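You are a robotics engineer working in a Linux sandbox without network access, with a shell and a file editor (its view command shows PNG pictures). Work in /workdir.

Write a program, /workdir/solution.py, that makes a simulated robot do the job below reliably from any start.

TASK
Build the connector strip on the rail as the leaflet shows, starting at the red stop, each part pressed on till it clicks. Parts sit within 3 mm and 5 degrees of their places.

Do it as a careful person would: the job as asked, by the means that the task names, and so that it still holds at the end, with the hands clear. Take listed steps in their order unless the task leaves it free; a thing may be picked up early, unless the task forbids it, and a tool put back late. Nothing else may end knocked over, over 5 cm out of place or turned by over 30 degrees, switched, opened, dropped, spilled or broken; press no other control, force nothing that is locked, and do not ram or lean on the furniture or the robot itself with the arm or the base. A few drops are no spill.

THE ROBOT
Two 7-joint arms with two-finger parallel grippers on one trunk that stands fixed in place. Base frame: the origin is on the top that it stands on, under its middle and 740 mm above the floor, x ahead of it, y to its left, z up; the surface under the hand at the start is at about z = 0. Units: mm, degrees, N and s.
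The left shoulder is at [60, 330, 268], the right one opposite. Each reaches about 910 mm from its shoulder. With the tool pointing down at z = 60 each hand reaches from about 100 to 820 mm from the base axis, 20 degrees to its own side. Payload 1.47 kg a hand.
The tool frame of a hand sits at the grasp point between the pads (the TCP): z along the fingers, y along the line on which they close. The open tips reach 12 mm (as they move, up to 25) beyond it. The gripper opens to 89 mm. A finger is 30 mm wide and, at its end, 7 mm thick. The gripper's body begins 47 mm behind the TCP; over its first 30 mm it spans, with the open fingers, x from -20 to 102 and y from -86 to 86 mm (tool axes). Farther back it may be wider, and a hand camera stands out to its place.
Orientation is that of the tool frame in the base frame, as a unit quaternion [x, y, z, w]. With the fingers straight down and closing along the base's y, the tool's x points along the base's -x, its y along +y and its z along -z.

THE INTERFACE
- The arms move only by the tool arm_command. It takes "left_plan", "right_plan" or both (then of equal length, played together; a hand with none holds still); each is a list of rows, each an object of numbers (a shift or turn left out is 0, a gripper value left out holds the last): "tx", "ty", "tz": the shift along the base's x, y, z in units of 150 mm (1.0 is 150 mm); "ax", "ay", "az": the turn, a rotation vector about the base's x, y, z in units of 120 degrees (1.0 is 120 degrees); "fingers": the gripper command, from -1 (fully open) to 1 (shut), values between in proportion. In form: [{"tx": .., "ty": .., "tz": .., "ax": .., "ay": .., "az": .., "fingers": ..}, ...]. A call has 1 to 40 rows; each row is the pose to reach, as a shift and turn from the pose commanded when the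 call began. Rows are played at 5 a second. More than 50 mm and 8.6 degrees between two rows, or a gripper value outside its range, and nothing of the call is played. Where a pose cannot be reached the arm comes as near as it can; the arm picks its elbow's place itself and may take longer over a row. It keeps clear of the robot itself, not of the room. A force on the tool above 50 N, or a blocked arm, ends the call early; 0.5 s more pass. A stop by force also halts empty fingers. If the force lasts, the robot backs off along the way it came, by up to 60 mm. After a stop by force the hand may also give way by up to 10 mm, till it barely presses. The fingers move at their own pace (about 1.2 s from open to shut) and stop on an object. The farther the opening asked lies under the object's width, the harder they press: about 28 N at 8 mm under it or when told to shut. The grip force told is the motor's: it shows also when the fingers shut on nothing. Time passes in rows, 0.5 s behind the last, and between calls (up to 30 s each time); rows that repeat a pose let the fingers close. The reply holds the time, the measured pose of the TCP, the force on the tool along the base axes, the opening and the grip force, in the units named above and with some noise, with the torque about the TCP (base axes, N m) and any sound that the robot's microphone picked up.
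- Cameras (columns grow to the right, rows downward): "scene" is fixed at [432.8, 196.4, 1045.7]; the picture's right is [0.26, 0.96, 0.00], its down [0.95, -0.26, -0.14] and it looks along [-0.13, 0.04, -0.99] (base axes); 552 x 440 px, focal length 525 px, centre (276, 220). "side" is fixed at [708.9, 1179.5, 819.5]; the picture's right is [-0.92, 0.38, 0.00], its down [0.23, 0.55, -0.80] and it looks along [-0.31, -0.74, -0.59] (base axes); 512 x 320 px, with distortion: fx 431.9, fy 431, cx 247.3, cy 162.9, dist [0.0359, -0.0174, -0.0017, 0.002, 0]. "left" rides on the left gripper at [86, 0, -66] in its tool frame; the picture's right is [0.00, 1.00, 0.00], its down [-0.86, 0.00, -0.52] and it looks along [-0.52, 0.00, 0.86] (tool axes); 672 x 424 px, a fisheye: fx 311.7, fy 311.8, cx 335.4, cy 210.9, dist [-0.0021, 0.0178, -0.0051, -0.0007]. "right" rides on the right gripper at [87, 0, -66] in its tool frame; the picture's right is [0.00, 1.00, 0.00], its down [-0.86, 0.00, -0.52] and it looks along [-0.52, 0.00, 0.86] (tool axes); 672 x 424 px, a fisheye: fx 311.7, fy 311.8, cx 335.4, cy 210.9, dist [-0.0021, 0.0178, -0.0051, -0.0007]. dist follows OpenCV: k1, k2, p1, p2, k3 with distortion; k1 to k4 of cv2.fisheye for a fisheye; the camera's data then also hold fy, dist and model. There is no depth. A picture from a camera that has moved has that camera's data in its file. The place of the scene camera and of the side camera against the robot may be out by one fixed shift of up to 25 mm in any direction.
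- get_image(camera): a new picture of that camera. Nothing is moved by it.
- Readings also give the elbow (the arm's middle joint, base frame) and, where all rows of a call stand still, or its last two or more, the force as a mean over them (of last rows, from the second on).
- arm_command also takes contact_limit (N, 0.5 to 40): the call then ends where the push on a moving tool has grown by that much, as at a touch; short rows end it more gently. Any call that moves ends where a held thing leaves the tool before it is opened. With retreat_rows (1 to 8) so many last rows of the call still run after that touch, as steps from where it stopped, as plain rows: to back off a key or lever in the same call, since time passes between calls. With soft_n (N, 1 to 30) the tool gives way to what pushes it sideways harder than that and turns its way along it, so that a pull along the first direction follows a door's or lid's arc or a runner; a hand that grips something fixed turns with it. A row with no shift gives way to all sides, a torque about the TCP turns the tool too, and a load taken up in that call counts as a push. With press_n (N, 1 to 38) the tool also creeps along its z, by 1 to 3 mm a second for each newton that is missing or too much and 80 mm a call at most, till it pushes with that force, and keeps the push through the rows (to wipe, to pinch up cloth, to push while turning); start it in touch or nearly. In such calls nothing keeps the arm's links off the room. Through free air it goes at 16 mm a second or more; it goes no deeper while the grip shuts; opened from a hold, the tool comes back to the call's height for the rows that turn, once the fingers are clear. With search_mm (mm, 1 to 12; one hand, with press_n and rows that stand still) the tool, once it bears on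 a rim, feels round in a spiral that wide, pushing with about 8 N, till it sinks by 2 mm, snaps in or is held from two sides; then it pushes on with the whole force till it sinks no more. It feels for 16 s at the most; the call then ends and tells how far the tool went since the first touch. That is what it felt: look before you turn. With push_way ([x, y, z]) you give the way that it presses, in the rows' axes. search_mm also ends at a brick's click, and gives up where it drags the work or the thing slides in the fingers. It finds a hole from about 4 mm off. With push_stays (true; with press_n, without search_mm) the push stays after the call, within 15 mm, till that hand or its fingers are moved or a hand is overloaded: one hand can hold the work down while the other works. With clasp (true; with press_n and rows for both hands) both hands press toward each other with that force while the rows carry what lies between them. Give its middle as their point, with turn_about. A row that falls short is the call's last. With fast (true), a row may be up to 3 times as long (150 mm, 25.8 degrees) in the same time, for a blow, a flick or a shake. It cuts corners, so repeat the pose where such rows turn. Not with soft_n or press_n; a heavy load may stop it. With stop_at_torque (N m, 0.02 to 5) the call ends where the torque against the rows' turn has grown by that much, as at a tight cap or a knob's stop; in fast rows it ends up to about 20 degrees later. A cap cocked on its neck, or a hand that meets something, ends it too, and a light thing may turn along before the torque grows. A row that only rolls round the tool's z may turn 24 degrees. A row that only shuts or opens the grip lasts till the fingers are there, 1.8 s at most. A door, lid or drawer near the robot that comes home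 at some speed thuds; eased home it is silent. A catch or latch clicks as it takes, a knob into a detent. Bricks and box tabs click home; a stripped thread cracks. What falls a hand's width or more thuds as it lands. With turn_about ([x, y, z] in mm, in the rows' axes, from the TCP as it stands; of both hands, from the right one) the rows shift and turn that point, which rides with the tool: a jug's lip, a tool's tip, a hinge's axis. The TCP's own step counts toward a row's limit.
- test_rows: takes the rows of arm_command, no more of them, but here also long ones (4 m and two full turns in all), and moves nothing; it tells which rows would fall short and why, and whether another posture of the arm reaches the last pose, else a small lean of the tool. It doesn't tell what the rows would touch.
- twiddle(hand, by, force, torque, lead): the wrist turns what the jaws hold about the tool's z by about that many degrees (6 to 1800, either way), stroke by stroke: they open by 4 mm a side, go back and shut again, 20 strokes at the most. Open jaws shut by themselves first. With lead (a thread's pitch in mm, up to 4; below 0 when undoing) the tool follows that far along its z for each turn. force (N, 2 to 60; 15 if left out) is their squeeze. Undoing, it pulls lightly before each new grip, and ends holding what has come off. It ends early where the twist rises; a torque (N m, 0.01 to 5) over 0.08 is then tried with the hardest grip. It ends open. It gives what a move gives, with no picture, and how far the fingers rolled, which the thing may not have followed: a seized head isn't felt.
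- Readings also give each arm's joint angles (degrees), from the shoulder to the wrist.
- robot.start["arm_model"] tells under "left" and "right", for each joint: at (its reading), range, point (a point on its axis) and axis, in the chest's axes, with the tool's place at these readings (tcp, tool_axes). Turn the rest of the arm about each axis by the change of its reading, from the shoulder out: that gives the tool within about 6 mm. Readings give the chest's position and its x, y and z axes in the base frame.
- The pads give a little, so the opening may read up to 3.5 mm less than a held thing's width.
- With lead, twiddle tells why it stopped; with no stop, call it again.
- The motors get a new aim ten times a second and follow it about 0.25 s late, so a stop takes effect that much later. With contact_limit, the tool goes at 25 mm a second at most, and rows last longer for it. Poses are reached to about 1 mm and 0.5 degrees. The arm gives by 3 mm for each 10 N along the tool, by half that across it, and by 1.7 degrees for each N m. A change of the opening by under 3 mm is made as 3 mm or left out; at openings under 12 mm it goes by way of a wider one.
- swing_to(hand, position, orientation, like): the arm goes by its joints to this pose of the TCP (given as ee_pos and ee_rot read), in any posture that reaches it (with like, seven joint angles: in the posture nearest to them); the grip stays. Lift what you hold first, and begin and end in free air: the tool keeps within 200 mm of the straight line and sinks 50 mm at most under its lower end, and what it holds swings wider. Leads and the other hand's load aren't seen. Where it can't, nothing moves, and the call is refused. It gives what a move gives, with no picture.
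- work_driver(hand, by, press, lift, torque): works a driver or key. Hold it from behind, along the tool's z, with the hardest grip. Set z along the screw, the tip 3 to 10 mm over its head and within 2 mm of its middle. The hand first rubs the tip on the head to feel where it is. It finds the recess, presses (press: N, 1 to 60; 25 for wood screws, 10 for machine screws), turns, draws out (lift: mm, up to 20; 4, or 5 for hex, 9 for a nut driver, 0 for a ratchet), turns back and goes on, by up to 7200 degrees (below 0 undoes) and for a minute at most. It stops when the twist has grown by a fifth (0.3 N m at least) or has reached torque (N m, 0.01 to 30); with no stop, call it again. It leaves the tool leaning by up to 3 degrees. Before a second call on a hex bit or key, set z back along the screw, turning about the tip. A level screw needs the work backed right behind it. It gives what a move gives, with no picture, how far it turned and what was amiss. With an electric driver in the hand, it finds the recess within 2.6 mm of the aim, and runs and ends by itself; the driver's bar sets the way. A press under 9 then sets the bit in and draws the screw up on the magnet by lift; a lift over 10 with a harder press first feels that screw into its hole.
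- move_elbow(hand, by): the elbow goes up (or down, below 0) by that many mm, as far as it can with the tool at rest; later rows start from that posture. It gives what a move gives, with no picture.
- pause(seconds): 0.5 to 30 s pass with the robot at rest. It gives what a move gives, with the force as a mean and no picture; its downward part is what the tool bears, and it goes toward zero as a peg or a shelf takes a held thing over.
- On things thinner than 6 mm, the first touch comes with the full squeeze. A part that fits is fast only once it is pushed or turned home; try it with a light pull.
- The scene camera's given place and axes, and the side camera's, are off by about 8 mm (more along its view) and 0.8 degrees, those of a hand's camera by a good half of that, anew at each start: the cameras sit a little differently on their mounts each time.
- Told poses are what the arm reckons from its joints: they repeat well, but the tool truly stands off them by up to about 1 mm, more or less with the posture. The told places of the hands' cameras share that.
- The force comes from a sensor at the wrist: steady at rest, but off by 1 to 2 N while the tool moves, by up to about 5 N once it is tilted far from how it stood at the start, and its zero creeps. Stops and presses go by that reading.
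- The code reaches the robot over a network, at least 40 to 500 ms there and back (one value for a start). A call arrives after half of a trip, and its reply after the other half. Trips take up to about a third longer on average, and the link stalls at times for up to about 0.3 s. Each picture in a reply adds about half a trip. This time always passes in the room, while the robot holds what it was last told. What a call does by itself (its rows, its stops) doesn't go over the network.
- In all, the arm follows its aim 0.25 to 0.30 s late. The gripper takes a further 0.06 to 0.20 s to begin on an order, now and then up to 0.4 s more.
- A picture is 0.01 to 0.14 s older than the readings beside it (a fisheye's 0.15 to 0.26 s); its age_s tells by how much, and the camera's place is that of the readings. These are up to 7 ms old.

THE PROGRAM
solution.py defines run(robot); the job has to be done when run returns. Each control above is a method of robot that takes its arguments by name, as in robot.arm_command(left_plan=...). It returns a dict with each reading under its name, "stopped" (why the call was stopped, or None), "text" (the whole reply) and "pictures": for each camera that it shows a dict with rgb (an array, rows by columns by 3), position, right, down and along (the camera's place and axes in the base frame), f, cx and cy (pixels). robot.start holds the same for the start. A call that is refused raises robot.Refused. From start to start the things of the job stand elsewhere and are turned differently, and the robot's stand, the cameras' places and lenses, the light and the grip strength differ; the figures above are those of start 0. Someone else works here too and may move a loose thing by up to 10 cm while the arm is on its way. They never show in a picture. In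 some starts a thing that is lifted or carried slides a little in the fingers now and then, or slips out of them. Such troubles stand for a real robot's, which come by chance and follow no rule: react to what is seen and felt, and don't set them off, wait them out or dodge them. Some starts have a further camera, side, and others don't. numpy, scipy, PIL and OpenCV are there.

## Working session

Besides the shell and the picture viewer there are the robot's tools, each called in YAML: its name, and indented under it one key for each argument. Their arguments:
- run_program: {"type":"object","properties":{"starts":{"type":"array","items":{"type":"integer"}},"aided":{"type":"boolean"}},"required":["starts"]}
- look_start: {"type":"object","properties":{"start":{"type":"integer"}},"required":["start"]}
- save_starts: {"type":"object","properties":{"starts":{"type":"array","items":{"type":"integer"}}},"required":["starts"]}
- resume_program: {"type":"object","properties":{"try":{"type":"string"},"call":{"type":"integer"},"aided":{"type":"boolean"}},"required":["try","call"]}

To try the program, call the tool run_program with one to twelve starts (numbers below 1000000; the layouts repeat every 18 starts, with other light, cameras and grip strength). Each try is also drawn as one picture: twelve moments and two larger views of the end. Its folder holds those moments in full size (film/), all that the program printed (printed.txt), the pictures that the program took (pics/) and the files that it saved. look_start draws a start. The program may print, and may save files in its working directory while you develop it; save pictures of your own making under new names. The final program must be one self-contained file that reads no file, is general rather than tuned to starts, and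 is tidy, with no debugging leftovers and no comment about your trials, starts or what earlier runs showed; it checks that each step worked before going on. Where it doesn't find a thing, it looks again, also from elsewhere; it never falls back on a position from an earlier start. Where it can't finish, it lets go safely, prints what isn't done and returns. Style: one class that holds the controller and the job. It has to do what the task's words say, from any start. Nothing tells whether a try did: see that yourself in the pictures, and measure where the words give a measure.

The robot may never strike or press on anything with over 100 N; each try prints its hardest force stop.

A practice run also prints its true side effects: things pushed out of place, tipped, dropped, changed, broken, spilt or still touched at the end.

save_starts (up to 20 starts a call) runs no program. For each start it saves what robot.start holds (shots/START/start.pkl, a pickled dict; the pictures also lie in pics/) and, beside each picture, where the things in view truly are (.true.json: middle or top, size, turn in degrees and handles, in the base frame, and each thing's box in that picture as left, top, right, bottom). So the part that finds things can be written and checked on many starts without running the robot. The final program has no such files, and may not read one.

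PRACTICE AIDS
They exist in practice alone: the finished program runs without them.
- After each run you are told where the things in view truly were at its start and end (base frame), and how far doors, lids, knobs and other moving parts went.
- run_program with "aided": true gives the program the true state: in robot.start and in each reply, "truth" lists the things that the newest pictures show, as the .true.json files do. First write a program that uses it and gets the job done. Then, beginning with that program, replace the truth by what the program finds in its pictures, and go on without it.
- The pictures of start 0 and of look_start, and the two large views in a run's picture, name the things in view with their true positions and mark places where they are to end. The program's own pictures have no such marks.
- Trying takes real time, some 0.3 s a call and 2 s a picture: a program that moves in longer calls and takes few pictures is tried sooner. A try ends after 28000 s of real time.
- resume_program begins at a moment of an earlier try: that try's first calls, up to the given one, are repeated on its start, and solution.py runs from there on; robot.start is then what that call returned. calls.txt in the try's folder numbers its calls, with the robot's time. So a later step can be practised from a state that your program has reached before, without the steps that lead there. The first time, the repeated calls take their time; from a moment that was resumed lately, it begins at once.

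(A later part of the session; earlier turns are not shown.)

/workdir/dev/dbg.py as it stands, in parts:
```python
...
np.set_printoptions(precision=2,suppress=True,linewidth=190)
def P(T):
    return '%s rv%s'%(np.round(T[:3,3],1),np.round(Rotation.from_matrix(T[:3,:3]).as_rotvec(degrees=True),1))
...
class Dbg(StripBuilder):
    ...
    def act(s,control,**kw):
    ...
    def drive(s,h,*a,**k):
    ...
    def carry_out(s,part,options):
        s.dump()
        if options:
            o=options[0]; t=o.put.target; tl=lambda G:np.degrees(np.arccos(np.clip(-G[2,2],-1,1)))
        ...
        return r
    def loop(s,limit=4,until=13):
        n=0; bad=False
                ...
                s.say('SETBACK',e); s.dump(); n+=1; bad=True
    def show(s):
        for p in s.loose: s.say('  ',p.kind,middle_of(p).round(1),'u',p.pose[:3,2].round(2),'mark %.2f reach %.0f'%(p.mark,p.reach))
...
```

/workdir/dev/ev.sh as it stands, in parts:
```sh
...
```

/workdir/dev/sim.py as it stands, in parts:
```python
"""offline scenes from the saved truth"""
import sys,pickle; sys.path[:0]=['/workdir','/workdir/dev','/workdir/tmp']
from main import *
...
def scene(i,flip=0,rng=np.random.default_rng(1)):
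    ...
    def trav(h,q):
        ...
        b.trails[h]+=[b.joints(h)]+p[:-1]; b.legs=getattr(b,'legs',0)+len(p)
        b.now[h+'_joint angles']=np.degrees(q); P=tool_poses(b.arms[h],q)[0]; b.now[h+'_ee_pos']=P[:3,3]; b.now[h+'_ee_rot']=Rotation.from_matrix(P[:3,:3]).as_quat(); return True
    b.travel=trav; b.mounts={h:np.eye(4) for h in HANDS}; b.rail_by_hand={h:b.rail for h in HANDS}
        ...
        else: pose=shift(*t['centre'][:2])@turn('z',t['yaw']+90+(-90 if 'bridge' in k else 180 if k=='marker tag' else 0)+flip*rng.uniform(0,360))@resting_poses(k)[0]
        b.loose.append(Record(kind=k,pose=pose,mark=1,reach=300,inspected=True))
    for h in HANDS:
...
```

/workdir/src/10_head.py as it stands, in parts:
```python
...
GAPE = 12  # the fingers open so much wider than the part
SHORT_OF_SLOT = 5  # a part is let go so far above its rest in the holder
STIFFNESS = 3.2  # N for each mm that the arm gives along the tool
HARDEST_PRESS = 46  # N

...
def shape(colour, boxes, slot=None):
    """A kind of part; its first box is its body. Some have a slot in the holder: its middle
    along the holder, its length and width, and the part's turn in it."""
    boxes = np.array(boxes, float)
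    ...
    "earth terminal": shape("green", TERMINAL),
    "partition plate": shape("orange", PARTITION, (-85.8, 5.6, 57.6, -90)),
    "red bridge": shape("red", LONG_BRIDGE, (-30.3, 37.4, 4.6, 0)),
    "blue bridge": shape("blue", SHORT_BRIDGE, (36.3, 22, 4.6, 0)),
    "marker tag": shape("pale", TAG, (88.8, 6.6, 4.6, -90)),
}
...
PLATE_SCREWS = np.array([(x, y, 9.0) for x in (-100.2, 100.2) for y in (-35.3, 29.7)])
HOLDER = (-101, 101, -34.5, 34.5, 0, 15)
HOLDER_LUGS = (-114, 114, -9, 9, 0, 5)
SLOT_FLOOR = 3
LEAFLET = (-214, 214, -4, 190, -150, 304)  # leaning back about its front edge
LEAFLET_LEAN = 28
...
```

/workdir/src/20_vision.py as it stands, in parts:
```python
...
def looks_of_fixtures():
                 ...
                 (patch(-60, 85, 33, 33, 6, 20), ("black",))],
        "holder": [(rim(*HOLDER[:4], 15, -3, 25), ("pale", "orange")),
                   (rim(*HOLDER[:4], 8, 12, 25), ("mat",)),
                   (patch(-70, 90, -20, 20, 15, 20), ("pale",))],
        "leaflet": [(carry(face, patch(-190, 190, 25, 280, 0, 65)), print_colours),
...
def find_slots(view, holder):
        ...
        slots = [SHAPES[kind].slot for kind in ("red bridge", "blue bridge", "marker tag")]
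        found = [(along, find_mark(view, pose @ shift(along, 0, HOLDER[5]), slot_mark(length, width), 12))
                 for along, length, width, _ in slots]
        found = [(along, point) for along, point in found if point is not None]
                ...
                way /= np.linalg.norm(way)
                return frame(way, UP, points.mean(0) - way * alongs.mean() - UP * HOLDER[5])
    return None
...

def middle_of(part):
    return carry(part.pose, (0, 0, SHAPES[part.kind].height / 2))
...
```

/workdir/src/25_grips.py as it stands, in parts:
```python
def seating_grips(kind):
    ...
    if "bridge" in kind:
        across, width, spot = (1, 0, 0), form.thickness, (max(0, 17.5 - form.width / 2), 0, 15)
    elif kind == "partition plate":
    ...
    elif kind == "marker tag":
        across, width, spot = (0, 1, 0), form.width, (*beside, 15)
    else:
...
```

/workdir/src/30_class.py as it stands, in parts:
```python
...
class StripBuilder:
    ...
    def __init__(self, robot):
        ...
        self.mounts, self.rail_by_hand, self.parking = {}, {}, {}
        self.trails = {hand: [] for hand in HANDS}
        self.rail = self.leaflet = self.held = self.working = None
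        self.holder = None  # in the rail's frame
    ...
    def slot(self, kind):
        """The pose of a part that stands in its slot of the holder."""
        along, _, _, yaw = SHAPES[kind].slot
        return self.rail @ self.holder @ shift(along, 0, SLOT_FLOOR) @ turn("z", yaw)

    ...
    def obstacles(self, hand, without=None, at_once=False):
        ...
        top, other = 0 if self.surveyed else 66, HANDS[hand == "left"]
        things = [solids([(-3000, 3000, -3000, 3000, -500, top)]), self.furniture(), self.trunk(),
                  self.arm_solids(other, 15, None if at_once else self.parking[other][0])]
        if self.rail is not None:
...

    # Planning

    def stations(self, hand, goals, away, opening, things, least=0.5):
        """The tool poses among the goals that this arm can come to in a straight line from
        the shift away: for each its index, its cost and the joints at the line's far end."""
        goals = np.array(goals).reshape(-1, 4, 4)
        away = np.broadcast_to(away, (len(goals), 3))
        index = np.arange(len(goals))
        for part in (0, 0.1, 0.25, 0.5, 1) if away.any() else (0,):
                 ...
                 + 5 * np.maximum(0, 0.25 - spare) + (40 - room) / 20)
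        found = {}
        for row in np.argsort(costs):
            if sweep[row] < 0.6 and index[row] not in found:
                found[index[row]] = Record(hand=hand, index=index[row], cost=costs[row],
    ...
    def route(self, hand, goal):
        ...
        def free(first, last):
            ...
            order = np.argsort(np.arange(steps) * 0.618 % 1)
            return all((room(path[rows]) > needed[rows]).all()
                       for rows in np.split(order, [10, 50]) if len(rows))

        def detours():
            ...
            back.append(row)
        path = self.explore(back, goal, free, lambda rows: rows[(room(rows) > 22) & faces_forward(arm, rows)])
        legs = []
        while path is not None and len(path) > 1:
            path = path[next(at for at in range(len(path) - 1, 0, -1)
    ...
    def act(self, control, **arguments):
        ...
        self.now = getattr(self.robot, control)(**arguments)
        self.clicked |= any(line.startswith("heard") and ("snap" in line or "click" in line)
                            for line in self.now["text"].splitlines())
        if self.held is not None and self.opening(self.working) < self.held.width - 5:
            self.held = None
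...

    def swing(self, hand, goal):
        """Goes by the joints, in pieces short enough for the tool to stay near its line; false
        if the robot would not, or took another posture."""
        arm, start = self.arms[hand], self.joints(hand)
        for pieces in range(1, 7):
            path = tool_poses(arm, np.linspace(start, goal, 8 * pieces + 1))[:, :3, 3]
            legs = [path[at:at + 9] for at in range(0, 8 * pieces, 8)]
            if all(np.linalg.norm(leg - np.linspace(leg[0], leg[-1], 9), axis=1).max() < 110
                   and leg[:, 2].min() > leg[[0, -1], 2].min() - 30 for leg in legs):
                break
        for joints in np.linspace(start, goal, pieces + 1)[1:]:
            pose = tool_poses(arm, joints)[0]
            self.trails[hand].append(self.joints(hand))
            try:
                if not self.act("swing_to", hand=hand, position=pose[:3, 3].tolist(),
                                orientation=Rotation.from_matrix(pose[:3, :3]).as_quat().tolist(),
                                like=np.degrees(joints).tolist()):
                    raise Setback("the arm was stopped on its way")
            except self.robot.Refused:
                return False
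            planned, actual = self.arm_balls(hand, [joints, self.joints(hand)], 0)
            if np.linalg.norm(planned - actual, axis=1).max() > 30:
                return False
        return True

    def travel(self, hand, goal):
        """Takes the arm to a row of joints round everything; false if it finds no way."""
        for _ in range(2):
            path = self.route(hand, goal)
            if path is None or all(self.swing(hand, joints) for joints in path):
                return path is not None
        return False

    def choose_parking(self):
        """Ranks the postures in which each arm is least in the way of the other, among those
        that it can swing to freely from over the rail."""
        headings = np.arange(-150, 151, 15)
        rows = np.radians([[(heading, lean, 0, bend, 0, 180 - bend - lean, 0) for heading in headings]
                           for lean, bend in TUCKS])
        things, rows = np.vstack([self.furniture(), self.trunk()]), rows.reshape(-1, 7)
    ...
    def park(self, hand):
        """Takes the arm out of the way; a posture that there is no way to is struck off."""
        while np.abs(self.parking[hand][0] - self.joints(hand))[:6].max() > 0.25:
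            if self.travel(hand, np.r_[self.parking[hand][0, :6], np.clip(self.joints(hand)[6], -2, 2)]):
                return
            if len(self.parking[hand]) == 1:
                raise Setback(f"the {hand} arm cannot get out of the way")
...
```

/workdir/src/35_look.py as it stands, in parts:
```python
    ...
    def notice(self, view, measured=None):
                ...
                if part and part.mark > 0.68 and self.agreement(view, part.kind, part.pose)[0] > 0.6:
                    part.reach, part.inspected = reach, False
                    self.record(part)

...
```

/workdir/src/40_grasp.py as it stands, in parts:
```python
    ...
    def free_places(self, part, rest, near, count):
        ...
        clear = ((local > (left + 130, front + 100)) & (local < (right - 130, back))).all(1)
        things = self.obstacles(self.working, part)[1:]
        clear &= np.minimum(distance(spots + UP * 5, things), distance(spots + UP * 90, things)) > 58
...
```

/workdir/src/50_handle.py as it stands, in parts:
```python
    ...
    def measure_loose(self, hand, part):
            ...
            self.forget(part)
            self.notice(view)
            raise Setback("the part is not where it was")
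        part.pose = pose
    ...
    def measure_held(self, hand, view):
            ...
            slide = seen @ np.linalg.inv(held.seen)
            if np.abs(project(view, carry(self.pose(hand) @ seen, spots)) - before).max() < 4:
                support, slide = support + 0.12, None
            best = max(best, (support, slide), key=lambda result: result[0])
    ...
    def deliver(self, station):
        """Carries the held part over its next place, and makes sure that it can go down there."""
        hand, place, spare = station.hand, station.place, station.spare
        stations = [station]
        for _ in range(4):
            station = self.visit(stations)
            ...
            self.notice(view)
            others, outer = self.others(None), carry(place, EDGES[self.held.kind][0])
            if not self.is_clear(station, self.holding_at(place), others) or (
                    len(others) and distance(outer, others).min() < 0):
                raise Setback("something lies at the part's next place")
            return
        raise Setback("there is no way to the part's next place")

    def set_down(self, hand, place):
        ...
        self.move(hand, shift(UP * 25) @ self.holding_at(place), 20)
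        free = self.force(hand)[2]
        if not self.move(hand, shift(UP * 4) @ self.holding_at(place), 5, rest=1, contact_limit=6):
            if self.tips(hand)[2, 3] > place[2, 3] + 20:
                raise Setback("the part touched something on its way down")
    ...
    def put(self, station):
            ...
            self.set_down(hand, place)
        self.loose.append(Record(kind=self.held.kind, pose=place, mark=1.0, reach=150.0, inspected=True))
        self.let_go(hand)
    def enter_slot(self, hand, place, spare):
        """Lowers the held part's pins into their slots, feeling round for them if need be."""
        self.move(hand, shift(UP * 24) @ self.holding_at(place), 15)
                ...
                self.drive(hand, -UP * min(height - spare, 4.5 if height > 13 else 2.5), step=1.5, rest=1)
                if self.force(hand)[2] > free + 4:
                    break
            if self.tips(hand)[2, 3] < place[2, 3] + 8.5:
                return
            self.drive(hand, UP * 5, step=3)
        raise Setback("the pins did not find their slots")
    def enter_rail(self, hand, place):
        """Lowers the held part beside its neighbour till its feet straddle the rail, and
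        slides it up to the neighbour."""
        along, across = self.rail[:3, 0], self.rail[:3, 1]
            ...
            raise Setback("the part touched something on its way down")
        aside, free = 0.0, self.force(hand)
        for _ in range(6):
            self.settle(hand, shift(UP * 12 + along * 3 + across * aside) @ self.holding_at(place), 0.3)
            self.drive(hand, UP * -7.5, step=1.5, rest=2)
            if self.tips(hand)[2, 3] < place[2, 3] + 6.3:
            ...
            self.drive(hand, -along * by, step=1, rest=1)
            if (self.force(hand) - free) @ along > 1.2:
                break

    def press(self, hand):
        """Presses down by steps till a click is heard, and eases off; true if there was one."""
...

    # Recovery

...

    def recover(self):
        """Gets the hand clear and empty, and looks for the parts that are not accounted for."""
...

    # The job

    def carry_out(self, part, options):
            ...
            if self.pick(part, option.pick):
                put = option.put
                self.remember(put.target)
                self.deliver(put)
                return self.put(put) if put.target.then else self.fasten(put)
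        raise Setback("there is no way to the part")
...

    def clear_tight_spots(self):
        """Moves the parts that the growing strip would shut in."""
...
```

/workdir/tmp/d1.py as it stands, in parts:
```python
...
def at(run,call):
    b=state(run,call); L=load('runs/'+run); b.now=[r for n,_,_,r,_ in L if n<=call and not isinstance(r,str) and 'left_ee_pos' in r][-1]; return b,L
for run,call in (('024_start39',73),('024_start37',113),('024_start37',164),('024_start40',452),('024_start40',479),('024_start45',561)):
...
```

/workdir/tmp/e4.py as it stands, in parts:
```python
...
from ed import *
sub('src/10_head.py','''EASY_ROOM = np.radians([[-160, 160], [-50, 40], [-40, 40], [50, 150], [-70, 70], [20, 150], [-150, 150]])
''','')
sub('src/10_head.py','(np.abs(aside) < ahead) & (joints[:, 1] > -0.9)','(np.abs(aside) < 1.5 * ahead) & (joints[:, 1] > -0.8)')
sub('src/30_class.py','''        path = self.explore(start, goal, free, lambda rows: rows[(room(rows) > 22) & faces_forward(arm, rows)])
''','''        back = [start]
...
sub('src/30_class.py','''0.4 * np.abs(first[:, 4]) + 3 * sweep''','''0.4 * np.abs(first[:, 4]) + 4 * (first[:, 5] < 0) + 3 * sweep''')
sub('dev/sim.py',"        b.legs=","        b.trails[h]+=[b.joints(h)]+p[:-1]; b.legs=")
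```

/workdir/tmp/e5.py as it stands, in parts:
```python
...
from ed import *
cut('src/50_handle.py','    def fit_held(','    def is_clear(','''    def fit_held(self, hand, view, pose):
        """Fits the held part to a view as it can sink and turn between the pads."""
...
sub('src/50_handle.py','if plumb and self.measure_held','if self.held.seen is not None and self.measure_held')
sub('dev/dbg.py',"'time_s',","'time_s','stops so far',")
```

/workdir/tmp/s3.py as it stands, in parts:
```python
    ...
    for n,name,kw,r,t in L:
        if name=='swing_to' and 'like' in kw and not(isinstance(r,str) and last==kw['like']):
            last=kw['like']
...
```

View /workdir/start0/pics/000_scene.png

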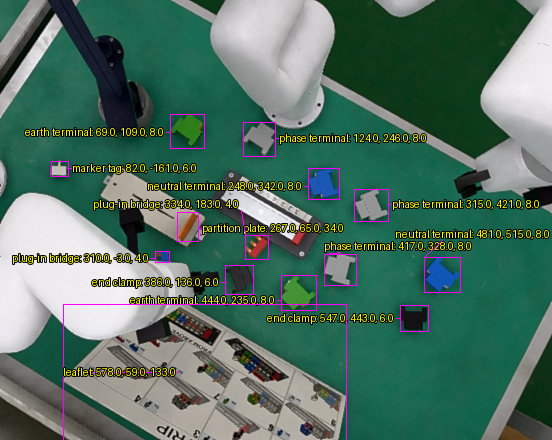

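```bash
cd /workdir; cat > tmp/rf.py <<'E'
import sys,glob; sys.path[:0]=['/workdir/dev']
from sim import *
from rec import load
ok=[];seen=set()
for run in sorted(glob.glob('runs/02[2-9]*')):
    try: L=load(run)
    except Exception as e: continue
    now=L[0][3]; b=StripBuilder(Record(start=now))
    for n,name,kw,r,t in L[1:]:
        if name=='swing_to':
            h=kw['hand']; q0=np.array(now[h+'_joint angles']); q1=np.array(kw['like'])
            path=tool_poses(b.arms[h],np.radians(np.linspace(q0,q1,21)))[:,:3,3]
            dev=np.linalg.norm(path-np.linspace(path[0],path[-1],21),axis=1).max()
            bad=isinstance(r,str)
            key=(run,tuple(q0.round()),tuple(q1.round()))
            if bad and key not in seen:
                seen.add(key)
                print(run[5:],n,h[0],q0.round().astype(int),(q1-q0).round().astype(int),path[0].round().astype(int),path[-1].round().astype(int),'dev%.0f'%dev,r[r.find(':')+1:][:38])
            elif not bad: ok.append(np.r_[np.abs(q1-q0),np.abs(np.array(r[h+'_joint angles'])-q1).max(),path[:,2].min()])
        if not isinstance(r,str) and 'left_ee_pos' in r: now=r
ok=np.array(ok); print(len(ok)); 
for lim in (60,90,120,150,180,240): print(lim,(ok[:,:7].max(1)>lim).sum())
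print(np.percentile(ok[:,7],[50,90,99,100]))
E
python tmp/rf.py
```

```text
022_start29 3 l [  16   18   25   72   -8   91 -140] [-24 -76 -26  37  31  18 198] [509   8 370] [211 251 555] dev78 it found no way there; nothing moved
022_start29 7 l [-34 -46 -21 113 118 120  -8] [ 45  -6 -78  -9   0  -1  -2] [137 299 838] [-83 775 647] dev87 it found no way there; nothing moved
023_start24 499 l [ 69 -48  17 104  24 100   2] [  0 -25  10 -40  20   6  10] [-73  86 546] [-350  437  644] dev71 it found no way there; nothing moved
023_start24 536 l [-86 -32   1 102 -21 100  10] [ 42 -42   6  17 -19  14   6] [ -7 633 518] [ -4 457 547] dev42 it found no way there; nothing moved
023_start24 592 r [ 53  62 -83 140  32 107 134] [ 29 -72  21  -6  -4  -3   4] [ 187 -403  101] [ 209 -136  242] dev55 it found no way there; nothing moved
024_start37 68 r [-17 -14  -7  55  84 120  69] [ 22  16  28   2 -47 -69 -31] [ 278 -171  817] [539 -19 805] dev44 it found no way there; nothing moved
024_start37 112 r [ 50  12   0 123 -13  73 -18] [ 44  30 -39 -21   6  22 163] [330 -80 105] [322 -62 102] dev23 it found no way there; nothing moved
024_start37 163 r [ 49  12   1 123 -12  73 -18] [ 44  30 -39 -21   5  22 163] [328 -80 105] [322 -62 102] dev24 it found no way there; nothing moved
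024_start37 190 r [ 48  23   2 107 -12  78 -17] [ 45  19 -40  -6   4  17 162] [367 -32 103] [322 -62 102] dev26 it found no way there; nothing moved
024_start37 277 r [ 66  10   3 128 -30  62 -41] [ 25  32 -42 -26  20  30 183] [288   3 104] [353 -77 101] dev28 it found no way there; nothing moved
024_start37 306 r [ 64  13   4 124 -32  61 -44] [ 32  38 -42 -38  28  41 187] [300  31 103] [300  11 101] dev36 it found no way there; nothing moved
024_start37 460 r [ 65  18   4 116 -29  66 -40] [ 26  38 -42 -39  19  33 174] [299  53 104] [366  36 101] dev34 it found no way there; nothing moved
024_start37 576 r [-17  70 -83 144  41 121 136] [  36 -115   83  -13  -41  -27  -35] [  89 -451   99] [ 288 -249  367] dev85 it found no way there; nothing moved
024_start39 72 r [ 40  41  20  88  96  55 -94] [  29   -5  -14   11 -131  -35  -40] [329 358 245] [246 336 105] dev93 it found no way there; nothing moved
024_start40 533 l [ 2 38  0 85 20 81 35] [ -44  -12   39   42   20  -12 -176] [585 233 104] [429 181 101] dev12 it found no way there; nothing moved
024_start40 893 l [-23  29  38 109 -46  94   5] [ 19 -20 -22  39   2  55  37] [480 398 127] [197 445 364] dev50 it found no way there; nothing moved
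024_start41 75 l [ 99 -40 -29 164 156 -54 -97] [-14  11  15  -6 -78  50  35] [147 232 134] [273 -41 241] dev77 it found no way there; nothing moved
024_start45 157 l [ 14  22  -1 108   8  78  12] [ -47   22   39   -8   13    4 -146] [460 204 103] [489 185 101] dev34 it found no way there; nothing moved
024_start45 560 l [-27  -4   1 145  29  60  37] [  -7   48   38  -45   -8   23 -171] [371 388 102] [489 185 101] dev22 it found no way there; nothing moved
024_start46 512 r [ 76  12  46  40 -18 -22  61] [  3 -21 -23  36   9  60 -38] [ -58    8 1081] [-72 211 772] dev86 it found no way there; nothing moved
024_start46 1031 r [ 78 -11  18  81   6  60  36] [ -2  18  16 -30   6 -40  10] [-41 192 656] [-90 195 940] dev42 it found no way there; nothing moved
024_start46 1328 r [ 60 -20   3  89 117 101  77] [ 29  -1   5 -14  10   9  -1] [-50 -12 867] [-189 -272  927] dev34 it found no way there; nothing moved
024_start46 1423 l [ -18   19    0  118  -12   87 -125] [ -9 -58 -29  21  -1  41 112] [354 475 104] [ 62 434 305] dev63 it found no way there; nothing moved
1761
60 641
90 195
120 107
150 62
180 33
240 6
[  1.7    5.3   21.03 215.37]
```

```bash
cd /workdir; cat > tmp/e1.py <<'E'
import sys; sys.path.insert(0,'/workdir/dev')
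from ed import *
# holder
sub('src/10_head.py','''HOLDER = (-101, 101, -34.5, 34.5, 0, 15)
HOLDER_LUGS = (-114, 114, -9, 9, 0, 5)
SLOT_FLOOR = 3
''','''HOLDER = (-101, 101, -34.5, 34.5, 0, 17.5)
HOLDER_LUGS = (-114, 114, -9, 9, 0, 5)
SLOT_MOUTH = 16.3  # the height at which the holder's slots show dark
''')
sub('src/10_head.py','''    along the holder, its length and width, and the part's turn in it."""''','''    along the holder, its length and width, and the part's turn and height in it."""''')
sub('src/10_head.py','(-85.8, 5.6, 57.6, -90))','(-85.8, 5.6, 57.6, -90, 3.5))')
sub('src/10_head.py','(-30.3, 37.4, 4.6, 0))','(-30.3, 37.4, 4.6, 0, 5.5))')
sub('src/10_head.py','(36.3, 22, 4.6, 0))','(36.3, 22, 4.6, 0, 5.5))')
sub('src/10_head.py','(88.8, 6.6, 4.6, -90))','(88.8, 6.6, 4.6, -90, 5.5))')
sub('src/10_head.py','''STIFFNESS = 3.2  # N for each mm that the arm gives along the tool
HARDEST_PRESS = 46  # N''','''STIFFNESS = np.array([6.7, 6.7, 3.0])  # N for each mm that the upright tool gives
HARDEST_PRESS = 47  # N''')
sub('src/10_head.py','''SHORT_OF_SLOT = 5  #''','''SHORT_OF_SLOT = 6  #''')
sub('src/20_vision.py','''pose @ shift(along, 0, HOLDER[5]), slot_mark(length, width), 12))
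                 for along, length, width, _ in slots]''','''pose @ shift(along, 0, SLOT_MOUTH), slot_mark(length, width), 12))
                 for along, length, width, *_ in slots]''')
sub('src/20_vision.py','UP * HOLDER[5])','UP * SLOT_MOUTH)')
sub('src/20_vision.py','''rim(*HOLDER[:4], 15, -3, 25)''','''rim(*HOLDER[:4], 17, -3, 25)''')
sub('src/20_vision.py','''patch(-70, 90, -20, 20, 15, 20)''','''patch(-70, 90, -20, 20, 17, 20)''')
sub('src/25_grips.py','(max(0, 17.5 - form.width / 2), 0, 15)','(max(0, 17.5 - form.width / 2), 0, 15.5)')
sub('src/25_grips.py','(*beside, 15)','(*beside, 15.5)')
sub('src/30_class.py','''        along, _, _, yaw = SHAPES[kind].slot
        return self.rail @ self.holder @ shift(along, 0, SLOT_FLOOR) @ turn("z", yaw)''','''        along, _, _, yaw, height = SHAPES[kind].slot
        return self.rail @ self.holder @ shift(along, 0, height) @ turn("z", yaw)''')
# routes
sub('src/30_class.py','''        self.trails = {hand: [] for hand in HANDS}
''','''        self.trails = {hand: [] for hand in HANDS}  # the rows of joints that each arm came by
        self.shunned = {hand: [] for hand in HANDS}  # and those that it could not take
''')
sub('src/30_class.py','''        things = [solids([(-3000, 3000, -3000, 3000, -500, top)]), self.furniture(), self.trunk(),
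''','''        things = [solids([(-3000, 3000, -3000, 3000, -500, top), (-600, 250, -300, 300, 820, 2000)]),
                  self.furniture(), self.trunk(),
''')
sub('src/30_class.py','''    # Planning

''','''    # Planning

    def is_shunned(self, hand, joints):
        """For each row of joints: whether the arm has lately failed to take one like it."""
        rows = np.reshape(self.shunned[hand][-12:], (-1, 1, 7))
        return (np.abs(rows - joints).max(2) < 0.12).any(0)

''')
sub('src/30_class.py','''        found = {}
        for row in np.argsort(costs):
            if sweep[row] < 0.6 and index[row] not in found:''','''        found, usable = {}, (sweep < 0.6) & ~self.is_shunned(hand, joints)
        for row in np.argsort(costs):
            if usable[row] and index[row] not in found:''')
sub('src/30_class.py','''            return all((room(path[rows]) > needed[rows]).all()
                       for rows in np.split(order, [10, 50]) if len(rows))
''','''            if self.is_shunned(hand, path[np.abs(path - start).max(1) > 0.2]).any():
                return False
            return all((room(path[rows]) > needed[rows]).all()
                       for rows in np.split(order, [10, 50]) if len(rows))
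''')
sub('src/30_class.py','''        path = self.explore(back, goal, free, lambda rows: rows[(room(rows) > 22) & faces_forward(arm, rows)])
''','''        path = self.explore(back, goal, free, lambda rows: rows[
            (room(rows) > 22) & faces_forward(arm, rows) & (tool_poses(arm, rows)[:, 2, 3] < 650)])
''')
cut('src/30_class.py','    def swing(self','    def choose_parking','''    def swing(self, hand, goal):
        """Goes by the joints, by halves where the tool would stray from its line or the robot
        refuses; false if it refuses even a short way, or takes another posture."""
        arm, start = self.arms[hand], self.joints(hand)
        poses = tool_poses(arm, np.linspace(start, goal, 9))
        line, sweep = poses[:, :3, 3], np.abs(goal - start).max()
        if (sweep < 2.3 and line[:, 2].min() > line[[0, -1], 2].min() - 30
                and np.linalg.norm(line - np.linspace(line[0], line[-1], 9), axis=1).max() < 110):
            try:
                arrived = self.act("swing_to", hand=hand, position=line[-1].tolist(),
                                   orientation=Rotation.from_matrix(poses[-1, :3, :3]).as_quat().tolist(),
                                   like=np.degrees(goal).tolist())
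            except self.robot.Refused:
                if sweep < 0.45:
                    self.shunned[hand].append(goal)
                    return False
            else:
                self.trails[hand].append(start)
                planned, actual = self.arm_balls(hand, [goal, self.joints(hand)], 0)
                if arrived and np.linalg.norm(planned - actual, axis=1).max() < 30:
                    return True
                self.shunned[hand].append(goal)
                if not arrived:
                    raise Setback("the arm was stopped on its way")
                return False
        return self.swing(hand, (start + goal) / 2) and self.swing(hand, goal)

    def travel(self, hand, goal):
        """Takes the arm to a row of joints round everything; false if it finds no way."""
        for _ in range(3):
            path = self.route(hand, goal)
            if path is None:
                break
            if all(self.swing(hand, joints) for joints in path):
                return True
        self.shunned[hand].append(goal)
        return False

''')
cut('src/30_class.py','        while np.abs(self.parking[hand][0]','            if len(self.parking[hand]) == 1','''        while np.abs(self.parking[hand][0] - self.joints(hand)).max() > 0.15:
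            if self.travel(hand, self.parking[hand][0]):
                return
''')
sub('src/40_grasp.py','things = self.obstacles(self.working, part)[1:]','things = self.obstacles(self.working, part)[2:]')
# handling
sub('src/50_handle.py','''            if np.abs(project(view, carry(self.pose(hand) @ seen, spots)) - before).max() < 4:
''','''            if (np.abs(project(view, carry(self.pose(hand) @ seen, spots)) - before).max() < 4
                    or (carry(seen, spots) - carry(held.seen, spots))[:, 2].mean() < -0.5):
''')
cut('src/50_handle.py','        stations = [station]\n','            self.notice(view)\n            others','''        stations, places = [station], [place, place @ turn("z", 180)][:1 + (place[2, 2] > 0.99)]
        for _ in range(5):
            station = self.visit(stations)
            view = station and self.sight(hand)
            if view is None or self.held.seen is not None and self.measure_held(hand, view):
                stations = self.deliveries(hand, places, spare)
                continue
''')
sub('src/50_handle.py','''            others, outer = self.others(None), carry(place, EDGES[self.held.kind][0])
            if not self.is_clear(station, self.holding_at(place), others) or (''','''            others, outer = self.others(None), carry(place, EDGES[self.held.kind][0])
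            if not self.is_clear(station, self.holding_at(station.place), others) or (''')
sub('src/50_handle.py','''                raise Setback("something lies at the part's next place")
            return
''','''                raise Setback("something lies at the part's next place")
            return station
''')
sub('src/50_handle.py','''        """Carries the held part over its next place, and makes sure that it can go down there."""''','''        """Carries the held part over its next place and makes sure that it can go down there;
        returns the station at which the arm then is."""''')
cut('src/50_handle.py','    def press(self','    # Recovery','''    def press(self, hand, free):
        """Presses down by steps, giving way to the side, till a click is heard; then eases off."""
        for _ in range(14):
            force = self.force(hand) - free
            if self.clicked or force[2] > HARDEST_PRESS - 2:
                break
            rise = min(9.0, HARDEST_PRESS - force[2])
            if not self.drive(hand, np.r_[force[:2], -rise] / STIFFNESS, step=1, rest=2):
                break
        for _ in range(3):
            force = self.force(hand) - free
            if np.linalg.norm(force) < 4:
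                break
            self.drive(hand, 0.9 * force / STIFFNESS, step=4, rest=2)

    def press_on_top(self, hand, part):
        """Presses on a part that stands in its seat with the tips of the shut fingers."""
        self.set_fingers(hand, 0)
        top = shift(carry(part, (0, 0, SHAPES[STEPS[self.done][0]].height + tip_reach(0))))
        top[:3, :3] = self.pose(hand)[:3, :3]
        self.settle(hand, shift(UP * 25) @ top, 0.6)
        free = self.force(hand)
        self.move(hand, top, 3, rest=1, contact_limit=6)
        self.press(hand, free)
        self.drive(hand, UP * HOVER, step=15)

    def fasten(self, station):
        """Presses the held part home and lets go of it."""
        hand, place = station.hand, self.seat(self.done)
        place = max((place, place @ turn("z", 180)), key=lambda pose: pose[:3, 0] @ station.place[:3, 0])
        self.clicked = False
        try:
            for _ in range(2):
                free = self.enter_slot(hand, place, 5) if place[2, 3] > RAIL[5] else self.enter_rail(hand, place)
                self.press(hand, free)
                if self.clicked or place[2, 3] > RAIL[5]:
                    break
            self.let_go(hand)
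            if not self.clicked:
                self.press_on_top(hand, place)
        finally:
            self.done += self.clicked
        if not self.clicked:
            raise Setback("the part did not click")

''')
sub('src/50_handle.py','''            if self.tips(hand)[2, 3] < place[2, 3] + 8.5:
                return
''','''            if self.tips(hand)[2, 3] < place[2, 3] + 9:
                return free
''')
sub('src/50_handle.py','''            free = self.force(hand)[2]
            for _ in range(3):
                height''','''            free = self.force(hand)
            for _ in range(3):
                height''')
sub('src/50_handle.py','''                if self.force(hand)[2] > free + 4:
''','''                if self.force(hand)[2] > free[2] + 4:
''')
sub('src/50_handle.py','''        """Lowers the held part's pins into their slots, feeling round for them if need be."""''','''        """Lowers the held part's pins into their slots, feeling round for them if need be;
        returns the force that reads while it hangs free."""''')
sub('src/50_handle.py','''        slides it up to the neighbour."""''','''        slides it up to the neighbour; returns the force that reads while it hangs free."""''')
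sub('src/50_handle.py','''        aside, free = 0.0, self.force(hand)
        for _ in range(6):
            self.settle(hand, shift(UP * 12 + along * 3 + across * aside) @ self.holding_at(place), 0.3)
''','''        aside = 0.0
        for _ in range(6):
            self.settle(hand, shift(UP * 12 + along * 3 + across * aside) @ self.holding_at(place), 0.3)
            self.act("pause", seconds=0.5)
            free = self.force(hand)
''')
sub('src/50_handle.py','''            if (self.force(hand) - free) @ along > 1.2:
                break
''','''            if (self.force(hand) - free) @ along > 1.2:
                break
        return free + 1.5 * along
''')
sub('src/50_handle.py','''                put = option.put
                self.remember(put.target)
                self.deliver(put)
                return self.put(put) if put.target.then else self.fasten(put)''','''                self.remember(option.put.target)
                station = self.deliver(option.put)
                return self.put(station) if option.put.target.then else self.fasten(station)''')
# dbg
sub('dev/dbg.py','''def P(T):''','''import builtins
_out=[]
def print(*a,**k):
    if not _out: _out.append(open('trace.txt','w'))
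    builtins.print(*a,file=_out[0],flush=True)
def P(T):''')
sub('dev/dbg.py','''        s.dump()
        if options:''','''        s.dump(options=options)
        if options:''')
E
python tmp/e1.py; python dev/mk.py; dev/ev.sh 024_start45 | tail -22; ls runs/024_start45/state* | tail -12
```

```text
[436] STEP 4 partition plate seat right 0>0 [268 66 33] [285 223 17]
[440] record end clamp [ 7 170 6] mark 0.73 reach 383
[478] STEP 5 neutral stand left 30>60 [111 187 8] [476 169 0]
[504] STEP 5 neutral seat right 0>0 [476 169 26] [279 215 17]
[543] STEP 6 neutral stand left 30>60 [372 387 7] [476 169 0]
[561] SETBACK there is no way to the part's next place
[576] record neutral [399 350 8] mark 0.91 reach 330
[576] STEP 6 neutral stand left 30>60 [399 350 8] [476 169 0]
[595] STEP 6 neutral seat right 0>0 [476 169 26] [268 204 17]
[632] STEP 7 earth stand right 30>60 [365 104 7] [535 194 0]
[655] STEP 7 earth seat right 0>0 [535 194 26] [257 194 17]
[690] STEP 8 earth lay right 15>15 [122 77 7] [357 64 8]
[711] STEP 8 earth stand right 30>60 [376 81 8] [535 194 0]
[731] STEP 8 earth seat right 0>0 [535 194 26] [246 183 17]
[768] STEP 9 end clamp stand left 30>60 [ 7 171 6] [476 169 0]
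[791] STEP 9 end clamp seat right 0>0 [476 169 22] [236 172 17]
[810] record blue bridge [206 319 4] mark 0.90 reach 242
[829] SETBACK the red bridge cannot be reached
[831] SETBACK the red bridge cannot be reached
[832] SETBACK the red bridge cannot be reached
[833] SETBACK the red bridge cannot be reached
[833] END 10
runs/024_start45/state_595.pkl
runs/024_start45/state_632.pkl
runs/024_start45/state_655.pkl
runs/024_start45/state_690.pkl
runs/024_start45/state_711.pkl
runs/024_start45/state_731.pkl
runs/024_start45/state_768.pkl
runs/024_start45/state_791.pkl
runs/024_start45/state_829.pkl
runs/024_start45/state_831.pkl
runs/024_start45/state_832.pkl
runs/024_start45/state_833.pkl
```

```bash
cd /workdir; python -c "import main; print('ok')"; grep -n "shunned" main.py | wc -l; grep -n "def press_on_top\|SLOT_MOUTH =" main.py; grep -n "trace.txt" dev/dbg.py; dev/ev.sh 024_start45 0 440 | grep -c slipped; dev/ev.sh 024_start40 0 912 | grep slipped
```

```text
ok
8
101:SLOT_MOUTH = 16.3  # the height at which the holder's slots show dark
1724:    def press_on_top(self, hand, part):
9:    if not _out: _out.append(open('trace.txt','w'))
2
[376] SETBACK the part slipped out of the fingers
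```

```bash
cd /workdir; cat > tmp/e2.py <<'E'
import sys; sys.path.insert(0,'/workdir/dev')
from ed import *
sub('src/30_class.py','''        self.clicked |= any(line.startswith("heard") and ("snap" in line or "click" in line)
                            for line in self.now["text"].splitlines())
''','''        heard = " ".join(line for line in self.now["text"].splitlines() if line.startswith("heard"))
        self.clicked = (self.clicked or "snap" in heard or "click" in heard) and "pop" not in heard
''')
sub('src/10_head.py','''HARDEST_PRESS = 47  # N''','''HARDEST_PRESS = 47  # N
PATIENCE = 24  # moves and setbacks for one step''')
cut('src/50_handle.py','    def clear_tight_spots',None,'''    def shut_in(self, part):
        """Whether the strip will have grown so near a part that it cannot be taken any more."""
        step, done = self.step_of(part.kind), self.done
        if step <= done or distance(middle_of(part), self.strip(done, step)) > 130:
            return False
        self.done = step
        options = self.plan(part, step)
        self.done = done
        return not options

    def advance(self):
        """Brings a part one transfer nearer to its seat: one that the strip would shut in,
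        else one for the next step."""
        for part in self.loose:
            if not part.vetted:
                if self.may_lean(part):
                    self.inspect(part)
                part.vetted = True
                options = self.shut_in(part) and self.plan(part, self.step_of(part.kind))
                if options:
                    return self.carry_out(part, options)
        kind, seat = STEPS[self.done][0], self.seat(self.done)
        parts = sorted((part for part in self.loose if part.kind == kind), key=lambda part: (
            part.reach > 150, np.linalg.norm(middle_of(part) - seat[:3, 3])))
        if not parts:
            raise Setback(f"no {kind} was found")
        for part in parts:
            if self.may_lean(part):
                self.inspect(part)
            options = self.plan(part, self.done)
            if options:
                return self.carry_out(part, options)
        raise Setback(f"the {kind} cannot be reached")

    def prepare(self):
        """Finds the fixtures and the parts."""
        if self.leaflet is None:
            self.find_rail()
        middle = carry(self.rail, (80, 40, 0))
        hand = max(HANDS, key=lambda hand: len(self.viewpoints(hand, middle, (240,), (0, 25))))
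        self.use(hand)
        views = self.find_holder(hand)
        self.loose.append(loose_part("partition plate", self.slot("partition plate")))
        for view in views:
            self.notice(view)
        self.survey(self.rail[:3, 3])

    def doubts(self):
        """The steps whose parts do not show in their places from above."""
        hand, found = self.working, []
        view = self.look_at(hand, carry(self.rail, (0, 0, 50)), (230,))
        for step in range(self.done) if view else ():
            kind = STEPS[step][0]
            left, right, _, _, _, top = SHAPES[kind].boxes[0]
            points = carry(self.seat(step), patch(left + 2, right - 2, 0, 0, top + 0.5, 1))
            labels = labels_at(view, points[~blocked(view.pose[:3, 3], points, self.strip())])
            if np.isin(labels, own_colours(kind) + [HIDDEN]).sum() < 0.4 * len(labels):
                found.append(step)
        return found

    def finish(self):
        """Leaves the hands empty and clear, and tells what is not done."""
        missing = list(range(self.done, len(STEPS)))
        chores = [self.free_hand, lambda: missing.extend(self.doubts()), lambda: self.park(self.working)]
        for chore in chores if self.working else ():
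            try:
                chore()
            except (Setback, self.robot.Refused) as trouble:
                print(f"while finishing: {trouble}")
        for step in sorted(missing):
            print(f"not done: step {step + 1}, the {STEPS[step][0]}")
        if not missing:
            print("the strip is built: every part has clicked home")

    def build(self):
        """Does the steps in their order; after a setback it frees the hand and looks anew."""
        attempts, troubled = 0, False
        while self.done < len(STEPS) and attempts < PATIENCE:
            step = self.done
            try:
                if self.holder is None:
                    self.prepare()
                elif troubled:
                    self.recover()
                troubled = False
                self.advance()
            except (Setback, self.robot.Refused) as trouble:
                self.report(trouble)
                troubled = True
            if self.done > step:
                attempts, self.shunned = 0, {hand: [] for hand in HANDS}
            attempts += 1
        self.finish()

    def report(self, trouble):
        print(f"step {self.done + 1}: {trouble}")


def run(robot):
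    StripBuilder(robot).build()
''')
cut('src/50_handle.py','    def recover(self','    # The job','''    def free_hand(self):
        """Gets the working hand clear and empty."""
        hand = self.working
        self.back_off(hand)
        if self.held is not None:
            self.set_aside(hand)
        self.set_fingers(hand, FULL_OPENING)

    def recover(self):
        """Frees the hand, and looks for the parts that are not accounted for."""
        self.free_hand()
        self.survey(self.pose(self.working)[:3, 3] * (1, 1, 0))

''')
sub('src/50_handle.py','''Record(kind=self.held.kind, pose=place, mark=1.0, reach=150.0, inspected=True))''','''loose_part(self.held.kind, place))''')
sub('src/20_vision.py','''def middle_of(part):''','''def loose_part(kind, pose, mark=1.0, reach=0.0):
    """A part that is not home yet: how well it was seen and from how far, if it was not put there."""
    return Record(kind=kind, pose=pose, mark=mark, reach=reach or 150.0, inspected=not reach, vetted=not reach)


def middle_of(part):''')
sub('src/35_look.py','''                    part.reach, part.inspected = reach, False
                    self.record(part)''','''                    self.record(loose_part(part.kind, part.pose, part.mark, reach))''')
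cut('dev/dbg.py','    def loop(s','    def show','''    def report(s,e):
        s.say('SETBACK',e); s.dump(); s.nset=getattr(s,'nset',0)+1
        if s.nset>=s.LIMIT: raise KeyboardInterrupt
    LIMIT=14
    def doubts(s):
        r=super().doubts(); s.say('NOTE doubts',r); return r
    def go(s):
        try: s.build()
        except (Exception,KeyboardInterrupt):
            import traceback; print(traceback.format_exc()[-1500:]); s.dump()
        s.say('END',s.done); builtins.print('END',s.done,'setbacks',getattr(s,'nset',0))
''')
sub('dev/sim.py',"b.loose.append(Record(kind=k,pose=pose,mark=1,reach=300,inspected=True))","b.loose.append(loose_part(k,pose,1,300))")
E
python tmp/e2.py; python dev/mk.py; python -c "import main"; cat > solution.py <<'E'
import sys; sys.path.insert(0,'/workdir/dev')
from dbg import *
def run(robot):
    Dbg(robot).go()
E
python tmp/t7.py 0 | tail -15
```

```text
   end c [526. 450.] | stand l 30>60 c9.5 1+0s | seat l 0>0 c4.5 0+0s
   phase [312. 446.] | lay l 30>30 c11.8 2+0s | stand l 60>30 c7.5 0+0s | seat l 0>0 c4.0 0+0s
   fail right [ 95.  20.  -1. 114.  20.  51.  69.] > [153.  42. -38. 105. -36.  66. 129.] [15.1   4.82]
   phase [141. 227.] | lay r 15>15 c13.1 1+0s (no way to pick) | stand r 30>60 c10.3 1+4s | seat r 0>0 c4.7 0+0s
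   phase [430. 350.] | lay l 0>0 c9.2 2+0s | stand l 30>60 c8.0 1+0s | seat l 0>0 c4.4 0+0s
   parti [267.  65.] | seat r 0>0 c1.9 0+0s
   neutr [248. 367.] | lay l 30>30 c11.4 2+0s | stand l 60>30 c7.8 1+0s | seat l 0>0 c4.3 0+0s
   neutr [467. 536.] | stand l 60>30 c7.9 1+0s | seat l 0>0 c4.4 0+0s
   earth [431. 257.] | stand r 30>60 c9.1 1+0s | seat r 0>0 c4.6 0+0s
   earth [86. 90.] | stand r 30>60 c8.7 0+0s | seat r 0>0 c3.3 0+0s
   end c [388. 114.] | lay r 15>15 c10.8 2+0s | stand r 30>60 c8.0 1+0s | seat r 0>0 c3.5 0+0s
   red b [323. 175.] | lay r 15>15 c14.8 1+0s | stand r 60>30 c9.6 0+0s | seat r 0>0 c3.0 0+0s
   blue  [308. -16.] | lay r 15>15 c14.1 1+0s | stand r 60>30 c11.4 0+0s | seat r 0>0 c3.9 0+0s
   marke [  68. -157.] | stand l 60>30 c9.2 0+1s | seat l 0>0 c4.5 0+0s
  time 27 legs 106 picks 32
```

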